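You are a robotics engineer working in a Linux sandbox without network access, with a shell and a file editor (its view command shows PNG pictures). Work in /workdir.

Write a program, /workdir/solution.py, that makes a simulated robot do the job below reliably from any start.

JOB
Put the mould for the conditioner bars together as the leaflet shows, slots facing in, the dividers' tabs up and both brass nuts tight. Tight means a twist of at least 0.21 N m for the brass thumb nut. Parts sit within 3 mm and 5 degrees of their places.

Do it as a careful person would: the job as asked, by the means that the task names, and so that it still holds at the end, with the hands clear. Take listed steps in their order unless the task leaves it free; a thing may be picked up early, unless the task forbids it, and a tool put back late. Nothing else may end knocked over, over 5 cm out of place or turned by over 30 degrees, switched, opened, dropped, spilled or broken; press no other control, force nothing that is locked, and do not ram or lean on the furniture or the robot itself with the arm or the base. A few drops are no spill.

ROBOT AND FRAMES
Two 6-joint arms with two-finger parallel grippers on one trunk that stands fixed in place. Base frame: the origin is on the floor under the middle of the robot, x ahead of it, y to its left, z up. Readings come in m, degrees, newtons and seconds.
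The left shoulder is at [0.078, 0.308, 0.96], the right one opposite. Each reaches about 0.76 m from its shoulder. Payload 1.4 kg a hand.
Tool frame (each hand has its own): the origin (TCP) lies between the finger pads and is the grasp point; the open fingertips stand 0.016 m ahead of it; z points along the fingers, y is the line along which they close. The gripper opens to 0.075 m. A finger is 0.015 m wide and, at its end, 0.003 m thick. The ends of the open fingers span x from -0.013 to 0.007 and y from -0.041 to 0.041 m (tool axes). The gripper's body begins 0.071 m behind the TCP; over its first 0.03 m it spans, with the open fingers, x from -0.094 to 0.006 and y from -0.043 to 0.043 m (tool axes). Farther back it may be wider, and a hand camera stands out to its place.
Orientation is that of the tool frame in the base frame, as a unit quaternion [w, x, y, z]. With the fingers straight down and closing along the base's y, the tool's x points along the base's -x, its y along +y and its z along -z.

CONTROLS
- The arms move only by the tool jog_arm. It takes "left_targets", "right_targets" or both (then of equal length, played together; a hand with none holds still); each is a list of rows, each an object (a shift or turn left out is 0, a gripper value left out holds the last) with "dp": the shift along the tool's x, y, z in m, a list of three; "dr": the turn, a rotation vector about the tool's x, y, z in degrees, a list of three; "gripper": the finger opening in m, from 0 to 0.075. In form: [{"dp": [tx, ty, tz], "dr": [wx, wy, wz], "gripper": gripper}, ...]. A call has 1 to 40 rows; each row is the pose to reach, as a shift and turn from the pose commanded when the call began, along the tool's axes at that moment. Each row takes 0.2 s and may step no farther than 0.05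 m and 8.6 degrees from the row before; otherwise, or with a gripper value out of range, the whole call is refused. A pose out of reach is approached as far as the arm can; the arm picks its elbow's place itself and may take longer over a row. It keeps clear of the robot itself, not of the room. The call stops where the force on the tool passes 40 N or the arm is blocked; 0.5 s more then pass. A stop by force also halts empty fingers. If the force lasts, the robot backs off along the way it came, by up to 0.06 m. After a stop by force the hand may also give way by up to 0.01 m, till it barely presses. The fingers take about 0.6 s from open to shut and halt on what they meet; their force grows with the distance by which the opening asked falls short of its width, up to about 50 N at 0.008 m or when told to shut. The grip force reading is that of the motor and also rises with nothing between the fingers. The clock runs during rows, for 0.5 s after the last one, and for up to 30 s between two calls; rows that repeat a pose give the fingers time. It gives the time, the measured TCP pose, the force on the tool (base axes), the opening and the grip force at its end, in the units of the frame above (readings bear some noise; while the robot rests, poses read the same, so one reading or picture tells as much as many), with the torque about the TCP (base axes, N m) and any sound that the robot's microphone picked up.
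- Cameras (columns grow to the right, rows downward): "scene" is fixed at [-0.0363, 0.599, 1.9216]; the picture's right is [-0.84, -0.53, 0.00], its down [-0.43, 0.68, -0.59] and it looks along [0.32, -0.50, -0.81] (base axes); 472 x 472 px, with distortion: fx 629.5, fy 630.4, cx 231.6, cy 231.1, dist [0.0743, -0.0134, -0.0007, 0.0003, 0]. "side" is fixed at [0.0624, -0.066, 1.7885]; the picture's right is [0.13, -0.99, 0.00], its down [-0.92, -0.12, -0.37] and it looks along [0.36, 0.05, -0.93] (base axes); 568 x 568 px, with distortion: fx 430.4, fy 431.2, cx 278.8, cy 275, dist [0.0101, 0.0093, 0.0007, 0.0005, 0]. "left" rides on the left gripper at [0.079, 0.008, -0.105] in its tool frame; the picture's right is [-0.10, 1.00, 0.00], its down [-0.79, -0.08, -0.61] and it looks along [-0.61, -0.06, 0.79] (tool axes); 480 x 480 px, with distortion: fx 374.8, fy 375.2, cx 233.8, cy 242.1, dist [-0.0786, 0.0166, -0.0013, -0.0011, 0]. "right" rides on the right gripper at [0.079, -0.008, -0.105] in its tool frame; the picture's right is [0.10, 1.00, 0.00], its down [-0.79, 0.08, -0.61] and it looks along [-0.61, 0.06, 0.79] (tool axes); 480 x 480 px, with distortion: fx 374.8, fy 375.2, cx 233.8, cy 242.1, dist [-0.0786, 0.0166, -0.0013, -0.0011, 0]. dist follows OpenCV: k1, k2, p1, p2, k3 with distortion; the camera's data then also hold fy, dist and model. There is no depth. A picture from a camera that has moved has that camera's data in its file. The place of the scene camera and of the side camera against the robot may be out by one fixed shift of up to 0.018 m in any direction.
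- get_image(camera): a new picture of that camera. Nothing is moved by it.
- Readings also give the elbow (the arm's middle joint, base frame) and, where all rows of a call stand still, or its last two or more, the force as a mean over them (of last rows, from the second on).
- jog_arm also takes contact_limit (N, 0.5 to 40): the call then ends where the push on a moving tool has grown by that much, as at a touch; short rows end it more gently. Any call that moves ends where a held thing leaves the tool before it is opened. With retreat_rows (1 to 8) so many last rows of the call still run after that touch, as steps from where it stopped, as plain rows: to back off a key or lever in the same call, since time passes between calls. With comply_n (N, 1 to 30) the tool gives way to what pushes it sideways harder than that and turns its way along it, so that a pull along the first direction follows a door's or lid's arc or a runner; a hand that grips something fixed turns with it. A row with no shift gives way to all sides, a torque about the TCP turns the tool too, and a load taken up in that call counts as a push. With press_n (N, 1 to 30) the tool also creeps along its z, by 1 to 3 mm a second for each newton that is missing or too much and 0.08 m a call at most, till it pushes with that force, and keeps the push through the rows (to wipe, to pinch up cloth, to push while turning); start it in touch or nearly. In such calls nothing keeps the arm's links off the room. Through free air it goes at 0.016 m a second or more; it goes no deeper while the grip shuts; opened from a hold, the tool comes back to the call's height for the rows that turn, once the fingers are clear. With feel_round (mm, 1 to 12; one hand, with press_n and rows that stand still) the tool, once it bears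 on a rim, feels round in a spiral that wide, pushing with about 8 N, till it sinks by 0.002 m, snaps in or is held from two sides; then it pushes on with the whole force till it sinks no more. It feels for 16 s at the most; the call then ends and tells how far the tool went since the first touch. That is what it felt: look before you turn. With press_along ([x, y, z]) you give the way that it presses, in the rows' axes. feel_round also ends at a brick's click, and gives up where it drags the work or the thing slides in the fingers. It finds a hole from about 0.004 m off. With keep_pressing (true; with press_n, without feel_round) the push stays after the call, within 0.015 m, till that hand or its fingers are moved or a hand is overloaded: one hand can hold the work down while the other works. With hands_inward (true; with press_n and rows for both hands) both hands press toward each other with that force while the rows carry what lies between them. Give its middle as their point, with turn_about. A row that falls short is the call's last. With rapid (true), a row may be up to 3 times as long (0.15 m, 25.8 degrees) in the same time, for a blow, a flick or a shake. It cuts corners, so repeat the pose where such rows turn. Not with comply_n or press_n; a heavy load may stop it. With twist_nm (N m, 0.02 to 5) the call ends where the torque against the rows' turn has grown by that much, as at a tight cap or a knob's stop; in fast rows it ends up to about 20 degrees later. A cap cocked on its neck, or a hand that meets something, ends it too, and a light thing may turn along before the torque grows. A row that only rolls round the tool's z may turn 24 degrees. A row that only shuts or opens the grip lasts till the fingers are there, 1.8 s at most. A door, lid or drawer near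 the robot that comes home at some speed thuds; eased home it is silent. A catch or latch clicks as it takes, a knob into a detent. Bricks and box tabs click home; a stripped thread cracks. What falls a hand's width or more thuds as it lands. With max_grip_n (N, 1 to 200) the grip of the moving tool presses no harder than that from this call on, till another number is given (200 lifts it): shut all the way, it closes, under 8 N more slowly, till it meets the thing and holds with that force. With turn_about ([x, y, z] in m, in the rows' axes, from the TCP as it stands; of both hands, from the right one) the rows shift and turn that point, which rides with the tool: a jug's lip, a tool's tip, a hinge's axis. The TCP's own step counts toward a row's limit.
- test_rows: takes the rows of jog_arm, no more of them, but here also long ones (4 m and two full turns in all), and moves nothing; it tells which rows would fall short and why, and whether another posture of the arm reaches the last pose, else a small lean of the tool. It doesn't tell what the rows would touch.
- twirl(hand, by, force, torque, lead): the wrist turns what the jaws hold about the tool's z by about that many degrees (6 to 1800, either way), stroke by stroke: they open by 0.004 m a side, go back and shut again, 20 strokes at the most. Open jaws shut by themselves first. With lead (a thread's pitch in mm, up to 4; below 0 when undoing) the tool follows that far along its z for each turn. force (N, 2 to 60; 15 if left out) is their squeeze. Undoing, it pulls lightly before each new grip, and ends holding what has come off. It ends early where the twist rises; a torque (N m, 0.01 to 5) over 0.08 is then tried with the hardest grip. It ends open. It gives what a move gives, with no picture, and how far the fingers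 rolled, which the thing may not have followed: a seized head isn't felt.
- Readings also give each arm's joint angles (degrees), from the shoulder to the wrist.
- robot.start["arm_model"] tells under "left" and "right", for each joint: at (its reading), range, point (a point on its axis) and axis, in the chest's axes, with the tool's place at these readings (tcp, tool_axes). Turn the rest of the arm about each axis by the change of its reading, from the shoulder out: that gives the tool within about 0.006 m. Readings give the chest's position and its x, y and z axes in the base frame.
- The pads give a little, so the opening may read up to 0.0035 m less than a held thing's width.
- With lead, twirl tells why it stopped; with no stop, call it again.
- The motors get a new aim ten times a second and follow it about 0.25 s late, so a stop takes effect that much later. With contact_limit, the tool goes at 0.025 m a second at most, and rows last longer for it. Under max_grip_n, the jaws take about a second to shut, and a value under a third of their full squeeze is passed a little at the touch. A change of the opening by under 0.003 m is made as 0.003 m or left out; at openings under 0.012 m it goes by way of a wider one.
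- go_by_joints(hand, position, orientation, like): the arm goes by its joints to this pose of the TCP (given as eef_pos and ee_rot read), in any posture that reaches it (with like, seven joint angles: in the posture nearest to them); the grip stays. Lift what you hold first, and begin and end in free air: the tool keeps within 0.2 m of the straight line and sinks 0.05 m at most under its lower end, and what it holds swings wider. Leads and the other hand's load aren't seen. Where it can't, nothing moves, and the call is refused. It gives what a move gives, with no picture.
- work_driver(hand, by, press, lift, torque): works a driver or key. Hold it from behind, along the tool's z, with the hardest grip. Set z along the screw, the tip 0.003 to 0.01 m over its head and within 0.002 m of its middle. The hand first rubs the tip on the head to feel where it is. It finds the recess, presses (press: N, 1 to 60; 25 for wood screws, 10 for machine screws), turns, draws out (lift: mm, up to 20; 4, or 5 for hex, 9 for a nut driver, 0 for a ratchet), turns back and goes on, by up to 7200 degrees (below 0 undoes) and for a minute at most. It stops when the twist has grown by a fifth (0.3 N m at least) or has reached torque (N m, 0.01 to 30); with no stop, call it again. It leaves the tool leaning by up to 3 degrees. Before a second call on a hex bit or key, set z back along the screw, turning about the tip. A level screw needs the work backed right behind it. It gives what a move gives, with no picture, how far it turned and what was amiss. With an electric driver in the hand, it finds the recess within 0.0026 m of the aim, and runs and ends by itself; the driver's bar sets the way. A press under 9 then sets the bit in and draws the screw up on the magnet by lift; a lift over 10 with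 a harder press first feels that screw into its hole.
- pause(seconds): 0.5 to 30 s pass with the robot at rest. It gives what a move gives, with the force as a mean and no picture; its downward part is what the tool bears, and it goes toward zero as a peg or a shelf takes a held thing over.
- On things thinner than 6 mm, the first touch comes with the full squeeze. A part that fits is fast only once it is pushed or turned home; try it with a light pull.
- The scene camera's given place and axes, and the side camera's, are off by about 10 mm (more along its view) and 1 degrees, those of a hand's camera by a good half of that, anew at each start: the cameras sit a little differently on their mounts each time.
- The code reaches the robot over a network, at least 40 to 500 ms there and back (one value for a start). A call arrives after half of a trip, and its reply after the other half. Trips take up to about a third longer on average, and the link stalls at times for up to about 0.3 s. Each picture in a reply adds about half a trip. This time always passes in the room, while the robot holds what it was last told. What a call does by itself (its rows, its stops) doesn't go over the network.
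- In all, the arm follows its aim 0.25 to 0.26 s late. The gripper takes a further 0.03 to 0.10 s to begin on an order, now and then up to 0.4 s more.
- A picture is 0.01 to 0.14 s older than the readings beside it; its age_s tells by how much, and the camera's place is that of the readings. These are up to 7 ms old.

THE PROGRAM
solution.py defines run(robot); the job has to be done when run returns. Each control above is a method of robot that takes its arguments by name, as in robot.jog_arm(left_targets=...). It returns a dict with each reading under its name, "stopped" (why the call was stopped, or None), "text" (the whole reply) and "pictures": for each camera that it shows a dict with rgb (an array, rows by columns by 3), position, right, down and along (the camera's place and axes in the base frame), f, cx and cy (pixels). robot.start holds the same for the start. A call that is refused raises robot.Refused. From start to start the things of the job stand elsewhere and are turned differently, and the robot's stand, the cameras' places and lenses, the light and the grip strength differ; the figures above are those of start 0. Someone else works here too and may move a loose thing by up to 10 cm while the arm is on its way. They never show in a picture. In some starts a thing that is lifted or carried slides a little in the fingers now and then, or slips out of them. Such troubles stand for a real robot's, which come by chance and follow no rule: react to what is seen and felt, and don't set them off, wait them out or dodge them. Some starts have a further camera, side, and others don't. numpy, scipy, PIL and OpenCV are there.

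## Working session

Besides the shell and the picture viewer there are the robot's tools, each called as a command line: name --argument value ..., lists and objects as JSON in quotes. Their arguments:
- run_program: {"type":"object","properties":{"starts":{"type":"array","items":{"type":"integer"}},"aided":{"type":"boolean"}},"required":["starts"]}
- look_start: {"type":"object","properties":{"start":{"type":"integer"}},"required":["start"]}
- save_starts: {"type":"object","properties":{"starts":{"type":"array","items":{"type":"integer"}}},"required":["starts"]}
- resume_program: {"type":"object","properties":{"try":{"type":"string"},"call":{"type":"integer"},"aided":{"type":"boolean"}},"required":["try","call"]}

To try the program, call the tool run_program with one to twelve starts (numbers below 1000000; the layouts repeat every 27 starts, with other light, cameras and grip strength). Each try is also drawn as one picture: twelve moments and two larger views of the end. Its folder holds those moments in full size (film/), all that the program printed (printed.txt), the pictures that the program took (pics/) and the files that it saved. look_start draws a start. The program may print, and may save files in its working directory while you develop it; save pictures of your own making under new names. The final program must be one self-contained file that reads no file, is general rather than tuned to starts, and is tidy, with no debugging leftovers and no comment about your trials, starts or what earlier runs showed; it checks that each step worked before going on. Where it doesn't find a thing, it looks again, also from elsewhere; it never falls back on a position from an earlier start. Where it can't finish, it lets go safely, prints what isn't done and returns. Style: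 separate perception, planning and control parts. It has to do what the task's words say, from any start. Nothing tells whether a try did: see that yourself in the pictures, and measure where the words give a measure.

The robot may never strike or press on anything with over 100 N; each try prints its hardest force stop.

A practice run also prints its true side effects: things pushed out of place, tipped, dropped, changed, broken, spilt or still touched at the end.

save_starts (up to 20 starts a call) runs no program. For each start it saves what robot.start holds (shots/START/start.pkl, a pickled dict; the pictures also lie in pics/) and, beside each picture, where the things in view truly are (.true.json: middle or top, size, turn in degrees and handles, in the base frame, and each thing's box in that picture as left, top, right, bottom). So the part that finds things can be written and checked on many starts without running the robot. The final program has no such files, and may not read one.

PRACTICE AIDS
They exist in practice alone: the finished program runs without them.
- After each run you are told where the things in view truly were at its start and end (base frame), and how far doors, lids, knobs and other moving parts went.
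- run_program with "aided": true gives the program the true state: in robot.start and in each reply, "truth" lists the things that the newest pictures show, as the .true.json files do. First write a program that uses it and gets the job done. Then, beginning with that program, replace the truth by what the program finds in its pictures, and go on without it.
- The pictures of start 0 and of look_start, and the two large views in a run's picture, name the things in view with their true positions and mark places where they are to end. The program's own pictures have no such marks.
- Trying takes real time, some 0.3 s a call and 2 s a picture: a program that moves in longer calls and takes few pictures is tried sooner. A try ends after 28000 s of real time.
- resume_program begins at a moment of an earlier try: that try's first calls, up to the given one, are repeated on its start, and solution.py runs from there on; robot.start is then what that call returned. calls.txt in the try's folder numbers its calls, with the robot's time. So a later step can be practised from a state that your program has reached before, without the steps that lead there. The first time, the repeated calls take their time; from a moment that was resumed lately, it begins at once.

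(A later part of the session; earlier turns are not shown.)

```bash
cd /workdir; cat src/g_grasps.py src/g_push.py
```

```text
# ======================================================================================
# Planning: grasps and regrasps
# ======================================================================================

# The hand comes in along its own axis from this far back; to the other hand, from farther.
APPROACH, STANDOFF = 0.045, 0.1
# By how much the fingers may open beyond a part's width, to take it and to leave it.
TAKING, LEAVING = np.array([0.024, 0.014]), np.array([0.016, 0.010, 0.005])
LEANS = np.outer([0, 10, 20, 28, 35, 41, 46], (1, -1)).ravel()[1:] * DEG
BITE = 0.025    # how far down a side or an end wall the fingers reach
REGRASP_COST, HANDOVER_COST = 3.0, 4.0
SPINS = 12


@dataclass(eq=False)
class Grasp:
    tool: np.ndarray        # the tool's pose in the shape's frame
    contact: np.ndarray     # the point between the fingers, in the shape's frame
    width: float
    cost: float
    swings: bool = False    # whether leaning fingers swing the part into line as they shut
    leeway: float = 0.0     # 1 for a grasp that has been made, where less room will do


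def grasp_family(contacts, lines, approaches, pitches, tips, width, swings=False):
    """Grasps that pivot about the closing line; tips is how far the fingers reach past it (mm)."""
    family = []
    for contact, line, approach, pitch, tip in itertools.product(contacts, lines, approaches, pitches, tips):
        contact = np.array(contact) * MM
        along = rot(line * pitch * DEG) @ approach
        tool = pose(contact + (tip - 16) * MM * along,
                    np.column_stack([np.cross(line, along), line, along]))
        cost = 6 * abs(contact[0]) + 0.04 * max(9 - tip, 0)
        family.append(Grasp(tool, contact, width * MM, cost, swings))
    return family


def far_nut_grasps():
    """Grasps for a nut at the end of the reach: high on its head, or with the camera rolled aside."""
    def family(z, pitches, tip, width):
        return grasp_family([(0, 0, z)], (Y, -Y), [-Z], pitches + [-pitch for pitch in pitches], [tip], width)

    rolled = [replace(grasp, tool=grasp.tool @ pose(rotation=turns(2, roll * DEG)), cost=1.0)
              for grasp in family(17.5, [54, 58], 5, 30) for roll in (-28, 28)]
    grasps = rolled + family(16, [49, 53], 4, 27.3) + family(8, [128, 131, 134], 4, 27.3)
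    return [replace(grasp, cost=grasp.cost + 1) for grasp in grasps]


PITCHES, FINE_PITCHES, FLAT_PITCHES = range(-40, 41, 10), range(-45, 46, 5), (-40, -20, 0, 20, 40)
XS, YS, ZS = (X, -X), (Y, -Y), (Z, -Z)
GRASPS = {
    BASE: grasp_family([(0, 0, 48)], YS, [-Z], [*PITCHES, -54, -47, 47, 54], [10], 8),  # about a stud
    SIDE: (grasp_family([(x, 0, 42) for x in (-36, -12, 12, 36)], YS, [-Z], PITCHES, [13], 14, True)
           + grasp_family([(x, 0, 27.5) for x in (-30, 0, 30)], ZS, YS, FLAT_PITCHES, [2], 55)),
    WALL: (grasp_family([(x, 0, 38) for x in (-14, 0, 14)], YS, [-Z], FINE_PITCHES, [11], 10, True)
           + grasp_family([(0, 0, 18)], XS, YS, FLAT_PITCHES, [3, 0], 67)),
    DIVIDER: (grasp_family([(0, 0, 58)], YS, [-Z], FINE_PITCHES, [12], 3)
              + grasp_family([(0, 0, 22)], XS, YS, FLAT_PITCHES, [0.5, -2, -5], 67)),
    BAR: (grasp_family([(0, 0, 5)], YS, [-Z], FINE_PITCHES, [4], 34)
          + grasp_family([(-22, 0, 5), (22, 0, 5)], YS, ZS, FLAT_PITCHES, [3.5, 0], 34)
          + grasp_family([(-22, 0, 5), (22, 0, 5)], ZS, YS, FLAT_PITCHES, [8], 10)),
    NUT: (grasp_family([(0, 0, 14)], YS, [-Z], np.arange(-180, 180, 7.5), [9, 5], 27.3)
          + grasp_family([(0, 0, 11)], YS, [-Z], np.arange(90, 271, 7.5), [3], 27.3)
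          + far_nut_grasps()),
}
# Turns that leave a shape as it was.
SYMMETRIES = {shape: pose(rotation=turns(2, np.arange(count) * 2 * np.pi / count))
              for shape, count in ((SIDE, 1), (WALL, 2), (DIVIDER, 2), (BAR, 2), (NUT, 24))}
# The ways in which a part may be put down between two grasps.
STOPOVERS = {SIDE: [UPRIGHT], WALL: [UPRIGHT], DIVIDER: [ON_BACK], BAR: [UPRIGHT],
             NUT: [UPRIGHT, FLIP_X, turns(1, np.pi / 2), turns(1, np.pi / 2)]}


def posture_cost(kinematics, tools, least=3 * DEG):
    """A small cost that grows near the joints' limits, and is infinite with less room than least."""
    room = kinematics.room(kinematics.solve(tools))
    return np.where(room > least, 0.8 * np.exp(-room.clip(0) / (9 * DEG)), np.inf)


def backed_off(tools, distance=APPROACH):
    return shifted(tools, -distance * tools[..., :3, 2])


def leaned(tools, pivots, angles):
    """Tool poses swung about level lines, through the pivots, that cross the closing line."""
    axes = unit(np.cross(Z, tools[..., :3, 1]))
    swing = Rotation.from_rotvec((axes * angles[..., None]).reshape(-1, 3)).as_matrix()
    return pose(pivots, swing.reshape(tools.shape[:-2] + (3, 3))) @ shifted(tools, -pivots)


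def squared_up(shape, frame, line):
    """A pose; a round part's is turned about its axis till its y axis comes nearest to a line."""
    if shape is not NUT:
        return frame
    return frame @ pose(rotation=turns(2, np.arctan2(-frame[:3, 0] @ line, frame[:3, 1] @ line)))


def reaching(frames, grasp, leans):
    """Where leaning hands reach round an upright part, with both fingers equally near to it."""
    tools = leaned(frames @ grasp.tool, carry(frames, grasp.contact[None])[..., 0, :], leans)
    lines = tools[..., :3, 1]
    return shifted(tools, -BITE / 2 * (np.sin(leans) ** 2 * lines[..., 2])[..., None] * lines)


def snug(grasp, leans):
    """The opening at which those fingers touch the part."""
    return grasp.width + BITE * abs(np.tan(leans))


def tipping(frames, grasp, leans):
    """Where those hands move before they shut, so that the upper finger tips the part into line."""
    tools = backed_off(reaching(frames, grasp, leans), -2 * MM)
    lines = tools[..., :3, 1]
    return shifted(tools, -0.9 * BITE * (abs(np.sin(leans)) * lines[..., 2])[..., None] * lines)


@dataclass
class Hold:
    """A hand on a part: the part's pose, the grasp, and how the hand leans as it takes it."""
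    hand: str
    frame: np.ndarray
    grasp: Grasp
    lean: np.float64
    opening: float

    @property
    def tool(self):
        return reaching(self.frame, self.grasp, self.lean)


class Holds:
    """The cost of each state, that is each hand with each grasp, on a part at each of some poses.

    The hand must be able to back off and to rise from there, and may tilt only so far.
    Without obstacles, only its reach counts.
    """

    def __init__(self, arms, obstacles, frames, grasps, margins, leans=LEANS[:1], rise=0.02,
                 tilt=63 * DEG, facing=False):
        self.frames, self.states = frames, list(itertools.product(HANDS, grasps))
        self.leans, self.margins = np.array(list(itertools.product(leans, margins))).T
        self.obstacles, self.rise, self.tilt, self.facing = obstacles, rise, tilt, facing
        table = np.array([self._costs(arms[hand], grasp) for hand, grasp in self.states])
        self.costs, self.ways = table.min(2).T, table.argmin(2).T

    def _openings(self, grasp):
        return np.minimum(snug(grasp, self.leans) + self.margins, WIDE_OPEN)

    def _costs(self, arm, grasp):
        frames = np.repeat(self.frames[:, None], len(self.leans), 1)
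        tools = frames @ grasp.tool
        live = (abs(tools[..., 2, 1]) < 0.42) | self.facing
        live &= (self.leans == 0) | grasp.swings & (frames[..., 2, 2] > 0.97)
        if self.leans.any():
            tools = reaching(frames, grasp, self.leans)
        tilts = np.arccos(np.clip(-tools[..., 2, 2], -1, 1))
        live &= tilts < self.tilt
        if self.facing:
            live &= arm.kinematics.sign * tools[..., 1, 2] > 0.4
        costs = np.where(live, grasp.cost + 0.4 * tilts ** 2 + 0.6 * abs(self.leans) + 3 * self.leans ** 6
                         + 15 * (self.margins.max() - self.margins), np.inf)
        for moved in (lambda t: t, backed_off,
                      lambda t: backed_off(t, STANDOFF) if self.facing else shifted(t, self.rise * Z)):
            live = np.isfinite(costs)
            if live.any():
                costs[live] += posture_cost(arm.kinematics, moved(tools[live]),
                                            (3 - 2.5 * grasp.leeway) * DEG) / 2
        openings = self._openings(grasp)
        for opening in np.unique(openings):
            live = np.isfinite(costs) & (openings == opening)
            if self.obstacles and live.any():
                points = hand_points(arm.eye, opening, coarse=len(frames) > 60)
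                clearance = self.obstacles.clearance(tools[live], points, floor_weight=3)
                if self.leans.any():
                    clearance = np.minimum(clearance, 3 * MM + self.obstacles.clearance(
                        tipping(frames, grasp, self.leans)[live], points))
                costs[live] += np.where(clearance >= -4 * MM * grasp.leeway,
                                        np.exp(-clearance.clip(0) / (3 * MM)), np.inf)
        return costs

    def hold(self, place, state):
        (hand, grasp), way = self.states[state], self.ways[place, state]
        return Hold(hand, self.frames[place], grasp, self.leans[way], self._openings(grasp)[way])


def taking_holds(arms, obstacles, shape, frame, grasps):
    """The holds on a part that rests at a pose; a round one may be taken from any side."""
    frames = squared_up(shape, frame, np.cross(Z, frame[:3, 2]))[None]
    if shape is NUT:
        frames = frames @ SYMMETRIES[NUT][:12]
    return Holds(arms, obstacles, frames, grasps, TAKING, LEANS if shape in (SIDE, WALL) else LEANS[:1],
                 rise=HOLDER.high[2] * (shape is DIVIDER))


def seating_holds(arms, obstacles, shape, seats, grasps, margins):
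    """The holds on a part in each of some seats, each way round that it fits.

    A hold on a nut must also let the hand turn it far enough to start it.
    """
    frames = (seats[..., None, :, :] @ SYMMETRIES[shape]).reshape(-1, 4, 4)
    holds = Holds(arms, obstacles, frames, grasps, margins, rise=ENTRY[shape] + 0.02,
                  tilt=(33 if shape is NUT else 52) * DEG)
    if shape is NUT:
        count = len(SYMMETRIES[NUT])
        shares = np.isfinite(holds.costs).reshape(-1, count, len(holds.states)).mean(1).repeat(count, 0)
        holds.costs += np.where(shares > 0.3, 3 * (0.65 - shares).clip(0), np.inf)
    return holds


def free_rests(shape, rotations, obstacles, table, count=96):
    """Random poses in which a shape would rest firmly on one level, clear of everything.

    They come in runs of SPINS; those of a round part share their place and how it lies.
    """
    spots = MAP.points[table & (MAP.points[..., 0] < 0.62)]
    run = SPINS if shape is NUT else 1
    spins = np.arange(run) * 2 * np.pi / run
    points = thin_out(shape.points, 12 * MM)
    widened = (points - shape.centre) * (1 + 0.012 / (shape.high - shape.centre)) + shape.centre
    found = np.zeros((0, 4, 4))
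    for _ in range(40):
        tries = 2400 // run
        places = spots[RANDOM.integers(len(spots), size=tries)].repeat(run, 0)
        turned = (turns(2, (RANDOM.uniform(0, 2 * np.pi, (tries, 1)) + spins).ravel())
                  @ np.array(rotations)[RANDOM.integers(len(rotations), size=tries)].repeat(run, 0))
        frames = resting(shape, turned, places, obstacles.ground[obstacles.GRID.index(places)])
        around = carry(frames, widened)
        fine = np.ptp(obstacles.ground[obstacles.GRID.index(around)], axis=1) == 0
        fine &= table[MAP.index(around)].all(1)
        fine[fine] = obstacles.clearance(frames[fine], points, floor_weight=0) >= 14 * MM
        found = np.vstack([found, frames[fine.reshape(-1, run).all(1).repeat(run)]])
        if len(found) >= count * SPINS:
            break
    return found[:min(count, len(found) // SPINS) * SPINS]


def meeting_places(shape, obstacles, count=2500):
    """Random poses of a shape in the air between the arms."""
    rotations = Rotation.random(count, random_state=RANDOM).as_matrix()
    centres = RANDOM.uniform((0.33, -0.06, 0.85), (0.48, 0.06, 0.92), (count, 3))
    frames = pose(centres - rotations @ shape.centre, rotations)
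    return frames[obstacles.clearance(frames, thin_out(shape.points, 12 * MM)) >= 24 * MM]


def gap_between(first, second):
    """About how far two open hands on one part stay apart; each is given as its eye and its hold."""
    gaps = []
    for (eye, hold), (other_eye, other_hold) in ((first, second), (second, first)):
        points = carry(inverse(other_hold.grasp.tool) @ hold.grasp.tool,
                       hand_points(eye, hold.opening, coarse=True))
        gaps += [shape.depth(carry(inverse(frame), points)).min()
                 for shape, frame in hand_pieces(other_eye, other_hold.opening)]
    return min(gaps)


class Route:
    """The cost that remains, from each state, till a part is in one of some seats.

    At first only the direct ways count. A grasp that a hand has now may be given as held.
    """

    def __init__(self, arms, obstacles, shape, seats, held=None):
        self.arms, self.obstacles, self.shape = arms, obstacles, shape
        self.grasps = GRASPS[shape] + [held] * (held is not None)
        self.seated = seating_holds(arms, obstacles, shape, seats, self.grasps, LEAVING)
        self.options = np.array([self.seated.costs.min(0)] + [[np.inf] * len(self.seated.states)] * 2)
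        self.takeable = np.array([0 if grasp.leeway == 0 else np.inf for _, grasp in self.seated.states])

    @property
    def remaining(self):
        return self.options.min(0)

    def add_regrasps(self, table):
        """Lets the part also be put down and taken anew, or handed over."""
        frames = free_rests(self.shape, STOPOVERS[self.shape], self.obstacles, table)
        self.resting = Holds(self.arms, self.obstacles, frames, self.grasps, TAKING[:1], rise=0.01)
        self.meeting, self.handovers = self._handovers()
        all_round = (self.shape is NUT) & (abs(frames[:, 2, 2]) > 0.9)
        for _ in range(6):
            onward = self.remaining + self.takeable
            takes = (self.resting.costs + onward).min(1)
            takes = np.where(all_round, takes.reshape(-1, SPINS).min(1).repeat(SPINS), takes)
            self.via_rest = self.resting.costs + REGRASP_COST + takes[:, None]
            self.via_hand = self.handovers + onward
            self.options[1:] = self.via_rest.min(0, initial=np.inf), self.via_hand.min(1)

    def _handovers(self):
        """The holds in the air, and the cost of each handover from one state to another."""
        count = len(self.grasps)
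        handovers = np.full((2 * count, 2 * count), np.inf)
        if self.shape is NUT:
            return None, handovers
        meeting = Holds(self.arms, self.obstacles, meeting_places(self.shape, self.obstacles),
                        self.grasps, TAKING[:1], facing=True)
        for left in range(count):
            live = np.flatnonzero(np.isfinite(meeting.costs[:, left]))
            costs = (meeting.costs[live, left, None] + meeting.costs[live, count:]).min(0, initial=np.inf)
            for right in count + np.flatnonzero(np.isfinite(costs)):
                pair = [(self.arms[hand].eye, meeting.hold(0, state))
                        for hand, state in zip(HANDS, (left, right))]
                if pair[0][1].grasp.tool[:3, 2] @ pair[1][1].grasp.tool[:3, 2] < 0.3:
                    gap = gap_between(*pair)
                    if gap > 7 * MM:
                        handovers[left, right] = handovers[right, left] = (
                            HANDOVER_COST + costs[right - count] + 3 * np.exp(-gap / (8 * MM)))
        return meeting, handovers

    def best_take(self, frame, obstacles, failures):
        """The cost and the hold of the best way to take a part that rests at a pose.

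        failures counts how often each state has been tried in vain.
        """
        holds = taking_holds(self.arms, obstacles, self.shape, frame, self.grasps)
        totals = holds.costs + self.remaining + [1.5 * failures[state] for state in holds.states]
        place, state = np.unravel_index(totals.argmin(), totals.shape)
        return totals[place, state], holds.hold(place, state)

    def held_state(self, hand):
        return self.seated.states.index((hand, self.grasps[-1]))

    def best_move(self, state):
        """What to do next from a state: "seat" or "rest" with its hold, or "pass" with both."""
        option = self.options[:, state].argmin()
        if option == 0:
            return "seat", self.seated.hold(self.seated.costs[:, state].argmin(), state)
        if option == 1:
            return "rest", self.resting.hold(self.via_rest[:, state].argmin(), state)
        taker = self.via_hand[state].argmin()
        place = (self.meeting.costs[:, state] + self.meeting.costs[:, taker]).argmin()
        return "pass", (self.meeting.hold(place, state), self.meeting.hold(place, taker))
# ======================================================================================
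# Planning: pushing a part that can't be taken where it lies
# ======================================================================================

PUSH_STEP = 0.01


def pushers(height, breadth):
    """The parted fingers behind a part that they push along x; the origin is under its rear edge."""
    family = []
    for pitch, side in itertools.product(range(-48, 49, 8), (1, -1)):
        tips = np.array([-12 * MM - height * max(np.tan(pitch * DEG), 0), 0,
                         min(3 * MM, height / 4) + 7 * MM * abs(np.sin(pitch * DEG))])
        family += grasp_family([tips / MM], [side * Y], [-Z], [side * pitch], [0], min(breadth / 2 / MM, 60))
    return family


def pushes_along(arms, obstacles, firm, table, shape, frame, bearing):
    """Yields the pushes of a part in one direction; firm has the obstacles that mustn't be shoved.

    Each is its cost, the part's pose after it, the hold that it begins with, and the tool's poses.
    """
    def ground(points):
        return obstacles.ground[obstacles.GRID.index(points)]

    def keeps_clear(things):
        gaps = things.clearance(frames, points, floor_weight=0)
        return np.minimum.accumulate(gaps >= min(gaps[0], 4 * MM))

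    axes, points = turns(2, bearing), thin_out(shape.points, 8 * MM)
    corners = carry(frame, shape.corners) @ axes
    low, size = corners.min(0), np.ptp(corners, axis=0)
    shifts = np.outer(np.arange(15) * PUSH_STEP, axes[:, 0])
    frames, rears = shifted(frame, shifts), pose(axes @ (low + size * Y / 2) + shifts, axes)
    behind = np.array(list(itertools.product((-35, -20, -5), (-25, 0, 25), [0]))) * MM
    rears[:, 2, 3] = ground(carry(rears, behind * (1, min(size[1] / 0.1, 1), 1))).max(1)
    grasps = pushers(size[2], size[1])
    first, rest = (Holds(arms, things, places, grasps, np.zeros(1))
                   for things, places in ((obstacles, rears[:1]), (firm, rears[1:])))
    costs = np.maximum.accumulate(np.vstack([first.costs, rest.costs]))
    under = carry(frames, points)
    levels, supported = ground(under), table[MAP.index(under)].mean(1)
    fine = keeps_clear(firm) & np.minimum.accumulate(supported >= min(supported[0], 0.8))
    shoves = ~keeps_clear(obstacles)
    for end in (3, 5, 7, 9, 11, 14):
        state = costs[end].argmin()
        if fine[end] and np.isfinite(costs[end, state]):
            climbs, straddles = levels[:end + 1].max() > low[2] + 3 * MM, np.ptp(levels[end]) > 0
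            level = BOARD_Z if np.median(levels[end]) > TABLE_Z else TABLE_Z
            hold = first.hold(0, state)
            yield (costs[end, state] + 0.05 * end + 3 * climbs + 2 * straddles + 1.5 * shoves[end],
                   shifted(frames[end], (level - low[2]) * Z), hold, rears[:end + 1] @ hold.grasp.tool)


def plan_push(arms, obstacles, firm, table, shape, frame, worth):
    """The hold and the tool's poses for the best push of a low part, or None.

    worth gives the cost of going on from a pose of the part; the push may also fall short.
    """
    def total(cost, end, hold, _):
        onward = worth(end)
        short = shifted(end, -2 * PUSH_STEP * hold.frame[:3, 0])
        return cost + onward + (3 * np.isinf(worth(short)) if np.isfinite(onward) else 0)

    if np.ptp(carry(frame, shape.corners)[:, 2]) > 0.036:
        return None
    bearings = [np.arctan2(axis[1], axis[0]) + turn for axis in frame[:3, :3].T if abs(axis[2]) < 0.3
                for turn in (0, np.pi)]
    if shape is NUT:
        bearings = np.arange(0, 360, 20) * DEG
    pushes = [push for bearing in bearings
              for push in pushes_along(arms, obstacles, firm, table, shape, frame, bearing)]
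    totals = np.array([total(*push) for push in pushes])
    return pushes[totals.argmin()][2:] if np.isfinite(totals).any() else None
```

```bash
cd /workdir; cat src/k_job.py src/b_shapes.py
```

```text
# ======================================================================================
# Control: the job
# ======================================================================================

class Job:
    """Works through the leaflet. After a trouble, a step goes on from how things then stand."""

    def __init__(self, robot):
        self.cell = Cell(robot)
        self.estimate, self.handling = self.cell.estimate, Handling(self.cell)
        self.failures = Counter()   # of taking a part with a hand and a grasp
        self.site, self.pulls = None, 0     # where the base was left to be worked on
        self.fumbles = 0            # moves in a row that failed with the part in the hand

    def run(self):
        try:
            self.persist(self.cell.survey, 4)
            for shape, seats in SEATS.items():
                self.persist(partial(self.fit_parts, shape), 10 + 2 * len(seats))
        except Trouble as trouble:
            print(f"Giving up: {trouble}.")
        for step in (self.let_go, self.park):
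            try:
                self.persist(step, 3)
            except Trouble as trouble:
                print(f"Not cleared away: {trouble}.")
        self.report()

    def persist(self, step, attempts):
        """Calls a step till it ends without trouble."""
        for attempt in range(attempts):
            try:
                for arm in self.cell.arms.values() if attempt else []:
                    self.cell.come_clear(arm)
                return step()
            except Trouble as trouble:
                if isinstance(trouble, Lost):
                    self.cell.lose(trouble.body)
                if attempt == attempts - 1:
                    raise
                print(f"Trying again: {trouble}.")

    def site_base(self):
        """Drags the base to where the arms can reach all of its seats, unless they can already."""
        cell, arms = self.cell, self.estimate.arms
        parts = [(shape, self.estimate.where(body), cell.obstacles(body))
                 for shape in SEATS for body in cell.loose(shape)]
        site = Site(arms, parts, cell.obstacles(cell.base), cell.table)
        for _ in range(4):
            cell.find_base()
            plans = itertools.islice(site.plans(self.estimate.where(cell.base), self.pulls), 30)
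            if not any(map(self.pull_base, plans)):
                break
        cell.find_base()
        self.site = self.estimate.where(cell.base)

    def pull_base(self, plan):
        """Makes a plan's pulls as far as they can be made; tells whether there was one."""
        cell = self.cell
        for count, (stud, goal) in enumerate(plan):
            cell.find_base()
            hold = hold_for_pull(self.estimate.arms, cell.obstacles(), cell.obstacles(cell.base),
                                 self.estimate.where(cell.base), stud, goal)
            if hold is None:
                return count > 0
            self.pulls += 1
            self.handling.drag(hold, stud, goal - hold.frame[:2, 3])
        return True

    def fit_parts(self, shape):
        """Puts all parts of a shape in their places, one move at a time."""
        cell = self.cell
        for _ in range(16 * len(SEATS[shape])):
            cell.find_base()
            slack = [nut for nut in cell.seated(NUT) if not nut.tight]
            if self.carrier():
                self.leave(self.carrier())
            elif slack:
                Screwing(cell, slack[0]).tighten()
            elif not len(cell.free_seats(shape)):
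                return
            elif shape in cell.last_seen or not cell.loose(shape):
                cell.search(shape)
                if not cell.loose(shape):
                    raise Trouble(f"a {shape.name} wasn't found")
            elif self.site is None or not close_to(self.site, self.estimate.where(cell.base), 25, 12):
                self.site_base()
            else:
                self.take(shape)
        raise Trouble(f"the {shape.name} gets no nearer to its place")

    def carrier(self):
        return next((arm for arm in self.cell.arms.values() if arm.load), None)

    def route(self, shape, without=None, held=None):
        seats = self.estimate.where(self.cell.base) @ self.cell.free_seats(shape)
        return Route(self.estimate.arms, self.cell.obstacles(without), shape, seats, held)

    def take(self, shape):
        """Picks up the part of a shape that is easiest to bring to a free seat."""
        cell = self.cell
        bodies = [body for body in cell.loose(shape) if body.parent is cell.base][:1] or cell.loose(shape)
        route = self.route(shape, bodies[0] if len(bodies) == 1 else None)
        for regrasps in (False, True):
            if regrasps:
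                route.add_regrasps(cell.table)
            cost, hold, body = min((route.best_take(self.estimate.where(body), cell.obstacles(body),
                                                    self.failures) + (body,) for body in bodies),
                                   key=lambda option: option[0])
            if cost < REGRASP_COST + 4:
                break
        if np.isinf(route.remaining).all():
            self.site = None
            raise Trouble(f"the place of the {shape.name} is out of reach")
        if np.isinf(cost):
            return self.shift_part(route, bodies)
        self.failures[hold.hand, hold.grasp] += 1
        self.fumbles = 0
        self.handling.pick(body, hold)
        self.failures[hold.hand, hold.grasp] -= 1

    def shift_part(self, route, bodies):
        """Pushes one of some parts to where it can be taken."""
        cell = self.cell
        for body in (body for body in bodies if body.parent is None):
            nuts = [nut for nut in cell.loose(NUT) if body.shape is not NUT]
            firm = cell.obstacles(body, *nuts)
            push = plan_push(self.estimate.arms, cell.obstacles(body), firm, cell.table, body.shape,
                             self.estimate.where(body), lambda frame: route.best_take(frame, firm, self.failures)[0])
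            if push:
                return self.handling.push(body, *push)
        raise Lost(bodies[0], "can't be taken where it is")

    def held_route(self, arm):
        """The route for the part in a hand, and its state there."""
        held = replace(arm.grasp, tool=inverse(arm.load.frame), cost=0.0, swings=False, leeway=1.0)
        route = self.route(arm.load.shape, held=held)
        return route, route.held_state(arm.hand)

    def leave(self, arm):
        """Takes the part in a hand to its seat or, where this grasp won't do, on to another grasp."""
        route, state = self.held_route(arm)
        if self.fumbles > 2:
            route.options[0, state] = np.inf
        if np.isinf(route.remaining[state]):
            route.add_regrasps(self.cell.table)
        self.fumbles += 1
        if np.isinf(route.remaining[state]) or self.fumbles > 5:
            self.let_go()
            raise Trouble("a part had to be put down")
        move, hold = route.best_move(state)
        if move == "rest":
            self.handling.put_down(arm, hold)
        elif move == "pass":
            self.handling.hand_over(arm, *hold)
        elif arm.load.shape is NUT:
            Insertion(self.handling, arm, hold).start_nut()
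        else:
            Insertion(self.handling, arm, hold).seat_part()
        self.fumbles = 0

    def let_go(self):
        """Sets down what a hand still holds, in any way that it can rest."""
        arm = self.carrier()
        if arm is None:
            return
        body, obstacles = arm.load, self.cell.obstacles()
        held = replace(arm.grasp, tool=inverse(body.frame), leeway=1.0)
        rotations = [rotation for group in RESTS[body.shape] for rotation in group]
        holds = Holds(self.estimate.arms, obstacles,
                      free_rests(body.shape, rotations, obstacles, self.cell.table), [held], TAKING[:1])
        state = HANDS.index(arm.hand)
        if not np.isfinite(holds.costs[:, state]).any():
            raise Trouble(f"there is no place to put the {body.shape.name} down")
        self.handling.put_down(arm, holds.hold(holds.costs[:, state].argmin(), state), by_sight=False)

    def park(self):
        for arm in self.cell.arms.values():
            self.cell.park(arm)

    def report(self):
        undone = [f"{len(self.cell.free_seats(shape))} x {shape.name} not in place"
                  for shape in SEATS if len(self.cell.free_seats(shape))]
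        undone += ["a nut not tight" for nut in self.cell.seated(NUT) if not nut.tight]
        print("Not done: " + ", ".join(undone) + "." if undone else "The mould is assembled.")


def run(robot):
    Job(robot).run()
# ======================================================================================
# Models: shapes of the parts and of the gripper (their tables are in millimetres)
# ======================================================================================

TABLE_Z = 0.740
BOARD_Z = 0.748
BOARD_SIZE = np.array([0.31, 0.27])

FEET, SLAB_TOP = 2.0, 20.0
FLOOR_TOP = SLAB_TOP + 8.0
STUD_X, STUD_TOP = 103.0, 95.0
GROOVE_Y = 36.5
SIDE_HEIGHT = 55.0
SLOT_PITCH, WIDE_SLOT_X = 24.0, 75.5
NARROW_SLOT, WIDE_SLOT, SLOT_DEPTH = 3.6, 10.6, 4.7
BAR_THICK, LIP_DEPTH = 10.0, 9.0
COLLAR_HEIGHT, NUT_HEIGHT = 8.0, 20.0


class Solid:
    """A convex piece of a shape."""

    def __init__(self, corners_mm, material):
        self.corners = np.array(corners_mm, float) * MM
        self.material = material
        self.planes = np.unique(ConvexHull(self.corners).equations.round(7) + 0.0, axis=0)
        self.centre = (self.corners.min(0) + self.corners.max(0)) / 2
        self.radius = length(self.corners - self.centre).max()

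    def depth(self, points):
        """Signed distance to the nearest face plane; negative inside."""
        return (points @ self.planes[:, :3].T + self.planes[:, 3]).max(-1)

    def edges(self):
        """Each edge as its two ends and the normals of the faces that meet in it."""
        on_face = abs(self.corners @ self.planes[:, :3].T + self.planes[:, 3]) < 1e-6
        for i, j in itertools.combinations(range(len(self.planes)), 2):
            shared = self.corners[on_face[:, i] & on_face[:, j]]
            if len(shared) > 1:
                along = shared @ np.cross(self.planes[i, :3], self.planes[j, :3])
                yield (shared[along.argmin()], shared[along.argmax()],
                       self.planes[i, :3], self.planes[j, :3])

    def faces(self):
        """Each face as a fan of triangles."""
        return self.corners[ConvexHull(self.corners).simplices]


class Shape:
    """A union of solids, with points along its edges and on its faces.

    A hole is given as its centre, its radius and the sign of its face's normal along z.
    A short edge still gets the fewest points, near its middle: a plate seen edge-on is
    placed along its width by such edges alone.
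    """

    def __init__(self, name, material, solids, holes=(), spacing=2 * MM, fewest=0):
        self.name, self.material, self.solids = name, material, solids
        self.corners = np.vstack([solid.corners for solid in solids])
        self.low, self.high = self.corners.min(0), self.corners.max(0)
        self.centre = (self.low + self.high) / 2
        self.radius = length(self.corners - self.centre).max()
        rows = [row for solid in solids for row in self._edge_points(solid, spacing, fewest)]
        for centre, radius, sign in holes:
            ring = turns(2, np.arange(0, 360, 20) * DEG)
            rows.append(np.c_[(ring @ X * radius + centre) * MM, ring @ Y,
                              np.tile(sign * Z, (len(ring), 2))])
        self.points, self.tangents, self.normals_a, self.normals_b = np.split(
            np.vstack(rows), 4, axis=1)
        self.skin = self._skin_points(2 * spacing)

    def depth(self, points):
        return np.min([solid.depth(points) for solid in self.solids], axis=0)

    def _edge_points(self, solid, spacing, fewest):
        """Points on a solid's edges, without those where another solid continues it."""
        for start, end, normal_a, normal_b in solid.edges():
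            count = int(length(end - start) / spacing + 0.3)
            shares = (np.arange(count) + 0.5) / max(count, 1)
            if count < fewest and abs(unit(end - start)[1]) > 0.9:
                count, shares = fewest, np.linspace(0.3, 0.7, fewest)
            if not count:
                continue
            points = start + np.outer(shares, end - start)
            tangent = unit(end - start)
            angles = (np.arange(24) + 0.37) * 15 * DEG
            ring = 0.2 * MM * (np.outer(np.cos(angles), normal_a)
                               + np.outer(np.sin(angles), np.cross(tangent, normal_a)))
            around = points[:, None] + ring
            filled = (self.depth(around) < 0).sum(1)
            alike = np.any([other.depth(around) < 0 for other in self.solids
                            if other.material == solid.material], axis=0).sum(1)
            own = (solid.depth(around) < 0).sum(1)
            keep = (filled < 24) & ((alike != 12) | (own == 12))
            yield np.c_[points, np.tile(np.r_[tangent, normal_a, normal_b], (count, 1))][keep]

    def _skin_points(self, spacing):
        """Points spread evenly over the outer faces."""
        triangles = np.vstack([solid.faces() for solid in self.solids])
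        spans = triangles[:, 1:] - triangles[:, :1]
        areas = length(np.cross(spans[:, 0], spans[:, 1])) / 2
        count = int(areas.sum() / spacing ** 2) + 1
        chosen = np.searchsorted(np.cumsum(areas), (np.arange(count) + 0.5) / count * areas.sum())
        weights = np.outer(np.arange(count), [0.754877666, 0.569840291]) % 1
        weights = np.where(weights.sum(1, keepdims=True) > 1, 1 - weights, weights)
        points = triangles[chosen, 0] + np.einsum("nk,nkd->nd", weights, spans[chosen])
        return points[self.depth(points) > -0.01 * MM]


def block(xs, ys, zs):
    return list(itertools.product(xs, ys, zs))


def disc(radius, zs, x=0.0, facets=20):
    angles = np.arange(facets) * 2 * np.pi / facets
    return [(x + radius * np.cos(a), radius * np.sin(a), z) for a in angles for z in zs]


def base_shape():
    """Origin on the table under the middle; x along the studs."""
    top = SLAB_TOP
    solids = [Solid(block((-130, 130), (-62, 62), (FEET, top)), "granite"),
              Solid(block((-5, 5), (-5, 5), (0, FEET)), "dark"),
              Solid(block((-121, 121), (-29, 29), (top, top + 5.3))
                    + block((-121, 121), (-27.6, 27.6), (FLOOR_TOP,)), "white")]
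    for s in (-1, 1):
        solids += [
            Solid(block((-129.2, 129.2), (44 * s, 52.7 * s), (top, top + 8))
                  + block((-129.2, 129.2), (45.8 * s, 50.8 * s), (top + 11.2,)), "white"),
            Solid(block((121.2 * s, 129.2 * s), (-44, 44), (top, top + 8))
                  + block((123.4 * s, 127.3 * s), (-44, 44), (top + 11.2,)), "white"),
            Solid(disc(4, (FLOOR_TOP, STUD_TOP), STUD_X * s, 16), "steel")]
    return Shape("base", "granite", solids, spacing=3 * MM)


def side_shape():
    """Origin under the middle; x along its length; the slots open toward +y."""
    slots = ([(-WIDE_SLOT_X, WIDE_SLOT)] + [(k * SLOT_PITCH, NARROW_SLOT) for k in range(-2, 3)]
             + [(WIDE_SLOT_X, WIDE_SLOT)])
    bounds = [-120] + [x + s * width / 2 for x, width in slots for s in (-1, 1)] + [120]
    root = 7 - SLOT_DEPTH
    solids = [Solid(block((-120, 120), (-7, root), (0, SIDE_HEIGHT)), "brown")]
    for low, high in zip(bounds[::2], bounds[1::2]):
        crown = (low + 1.2 * (low > -120), high - 1.2 * (high < 120))
        solids.append(Solid(block((low, high), (root, 7), (0, SIDE_HEIGHT - 3))
                            + block(crown, (root, 7), (SIDE_HEIGHT,)), "brown"))
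    return Shape("side", "brown", solids)


def plate(half_thickness):
    faces = (-half_thickness, half_thickness)
    return block((-33.5, 33.5), faces, (2, 47)) + block((-31.5, 31.5), faces, (0,))


def wall_shape():
    """Origin under the middle; x along its width."""
    return Shape("end wall", "green", [Solid(plate(5), "green")], fewest=8)


def divider_shape():
    """Origin under the middle; x along its width; the tab points toward +z."""
    tab = block((-17, 17), (-1.5, 1.5), (47, 67)) + block((-13, 13), (-1.5, 1.5), (71,))
    return Shape("divider", "pink", [Solid(plate(1.5), "pink"), Solid(tab, "pink")], fewest=7)


def bar_shape():
    """Origin in the hole at the underside; x along its length; the lips point down."""
    solids = [Solid(block((-52.2, 52.2), (-17, 17), (0, BAR_THICK)), "dark")]
    for s in (-1, 1):
        solids.append(Solid(block((43.9 * s, 52.2 * s), (-17, 17), (-5.5, 0))
                            + block((45.8 * s, 50.2 * s), (-17, 17), (-LIP_DEPTH,)), "dark"))
    return Shape("clamp bar", "dark", solids, [((0, 0, BAR_THICK), 4.7, 1), ((0, 0, 0), 4.7, -1)])


def nut_shape():
    """Origin under the collar; the head lies toward +z."""
    solids = [Solid(disc(14, (COLLAR_HEIGHT, NUT_HEIGHT), facets=24), "brass"),
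              Solid(disc(8, (0, COLLAR_HEIGHT)), "brass")]
    return Shape("nut", "brass", solids, [((0, 0, NUT_HEIGHT), 4.1, 1), ((0, 0, 0), 4.1, -1)],
                 spacing=1.6 * MM)


BASE, SIDE, WALL = base_shape(), side_shape(), wall_shape()
DIVIDER, BAR, NUT = divider_shape(), bar_shape(), nut_shape()
HOLDER = Shape("holder", "board", [Solid(block((-30, 30), (2 * s, 7.5 * s), (0, 14)), "board")
                                   for s in (-1, 1)])

# The finger on the tool's +y side, with y counted from its gripping face.
# Its silhouette in the hand camera runs through these corners.
FINGER_OUTLINE = np.array([(-54.54, 2.32, -41.32), (-6.21, -0.42, 13.88), (6.25, 0.11, 14.48),
                           (8.42, 1.66, 12.23), (8.55, 6.41, -15.27), (7.7, 22.7, -52.0)])
FINGER_TIP = [(6.3, 0, 16.4), (8.4, 1.7, 14.2), (-6.2, 0, 16), (-6.2, 1.7, 14.2),
              (8.5, 6.4, -13.3), (6.3, 0, -13.3), (-31.8, 0.7, -13.3), (-31.8, 3, -13.3)]
FINGER_ROOT = FINGER_TIP[4:] + [(7.4, 25, -55), (7.4, 25, -71), (6.3, 0, -71), (-68, 2, -55),
                                (-68, 2, -71), (-68, 8, -55), (-68, 8, -71)]
FINGERS = [Shape("finger", "dark", [Solid(np.array(piece) * (1, s, 1), "dark")
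                                    for piece in (FINGER_TIP, FINGER_ROOT)]) for s in (-1, 1)]
PALM = Shape("palm", "dark", [Solid(block((-94, 8), (-50, 50), (-110, -63)), "dark")],
             spacing=5 * MM)
WRIST = Shape("wrist", "dark", [Solid(block((-82, -6), (-38, 38), (-205, -110)), "dark")],
              spacing=8 * MM)
CAMERA = Shape("camera", "dark", [Solid(block((-13, 13), (-13, 13), (-25, 3)), "dark")],
               spacing=6 * MM)


def hand_pieces(eye, opening):
    """The fingers, palm, wrist and camera with their poses in the tool frame."""
    return ([(finger, pose(s * opening / 2 * Y)) for finger, s in zip(FINGERS, (-1, 1))]
            + [(PALM, pose()), (WRIST, pose()), (CAMERA, eye)])


# ======================================================================================
# Models: kinematics of an arm
# ======================================================================================

JOINT_LOW = np.array([-120, -88, 32, -88, 2, -118]) * DEG
JOINT_HIGH = np.array([120, 118, 175, 88, 178, 118]) * DEG
UPPER_ARM, FOREARM, WRIST_LINK = 0.264, np.array([0.245, 0, 0.06]), 0.074
TCP_FROM_WRIST = np.array([0.044, 0, 0.1662])
TOOL_AXES = np.array([[0, 0, 1.0], [0, 1, 0], [-1, 0, 0]])
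# The weights, in N, of upper arm, forearm, wrist and hand that each joint bears.
LINK_WEIGHTS = np.array([12.0, 10, 5, 7]) * (np.arange(6)[:, None] <= (1, 2, 3, 5))


class Kinematics:
    """One arm; the left one is the mirror image of the right one."""

    def __init__(self, hand):
        self.sign = 1.0 if hand == "right" else -1.0
        self.origin = np.array([0.06, -0.3 * self.sign, 0.96])
        self.limits = np.array([JOINT_LOW, JOINT_HIGH])

    def chain(self, q):
        """The tool's pose, and each joint's axis and a point on it."""
        s = self.sign
        slew = turns(2, s * q[..., 0])
        upper = slew @ turns(1, q[..., 1])
        fore = upper @ turns(1, q[..., 2] - np.pi / 2)
        link = fore @ turns(1, q[..., 3])
        hand = link @ turns(2, -s * (q[..., 4] - np.pi / 2)) @ turns(0, s * q[..., 5]) @ TOOL_AXES
        shoulder = self.origin + 0.02 * slew[..., 0]
        elbow = shoulder + UPPER_ARM * upper[..., 2]
        pitch = elbow + fore @ FOREARM
        wrist = pitch + WRIST_LINK * link[..., 0]
        axes = [s * slew[..., 2], slew[..., 1], slew[..., 1], slew[..., 1],
                -s * link[..., 2], s * hand[..., 2]]
        points = [self.origin + 0 * shoulder, shoulder, elbow, pitch, wrist, wrist]
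        return pose(wrist + hand @ TCP_FROM_WRIST, hand), np.stack(axes, -2), np.stack(points, -2)

    def tool(self, q):
        return self.chain(q)[0]

    def solve(self, tool):
        """Joint angles for a tool pose, or for each of many; the elbow's is 0 out of reach."""
        wrist = tool[..., :3, 3] - tool[..., :3, :3] @ TCP_FROM_WRIST - self.origin
        slew = np.arctan2(wrist[..., 1], wrist[..., 0])
        local = turns(2, -slew) @ tool[..., :3, :3]
        pitch = np.arctan2(-local[..., 2, 2], local[..., 0, 2])
        swing = np.arcsin(np.clip(local[..., 1, 2], -1, 1))
        x = length(wrist[..., :2]) - 0.02 - WRIST_LINK * np.cos(pitch)
        z = wrist[..., 2] + WRIST_LINK * np.sin(pitch)
        l1, l2, crank = UPPER_ARM, length(FOREARM), np.arctan2(FOREARM[2], FOREARM[0])
        cosine = (x * x + z * z - l1 * l1 - l2 * l2) / (2 * l1 * l2)
        bend = np.arccos(np.clip(cosine, -1, 1))
        shoulder = np.arctan2(x, z) - np.arctan2(l2 * np.sin(bend), l1 + l2 * np.cos(bend))
        elbow = bend + crank
        roll = turns(2, -swing) @ turns(1, -pitch) @ local
        return np.stack([self.sign * slew, shoulder, np.where(cosine < 1, elbow, 0),
                         pitch - shoulder - elbow + np.pi / 2, np.pi / 2 - self.sign * swing,
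                         self.sign * np.arctan2(roll[..., 2, 1], roll[..., 1, 1])], -1)

    def gravity_torque(self, q):
        """Rough torque of the links' weight about each joint, in N m."""
        tool, axes, points = self.chain(q)
        centres = np.array([(points[1] + points[2]) / 2, (points[2] + points[3]) / 2, points[4],
                            0.55 * points[4] + 0.45 * tool[:3, 3]])
        levers = LINK_WEIGHTS @ centres - LINK_WEIGHTS.sum(1, keepdims=True) * points
        return axes[:, 1] * levers[:, 0] - axes[:, 0] * levers[:, 1]

    def room(self, q):
        """Distance to the nearest joint limit; negative outside."""
        return np.minimum(q - self.limits[0], self.limits[1] - q).min(-1)
```

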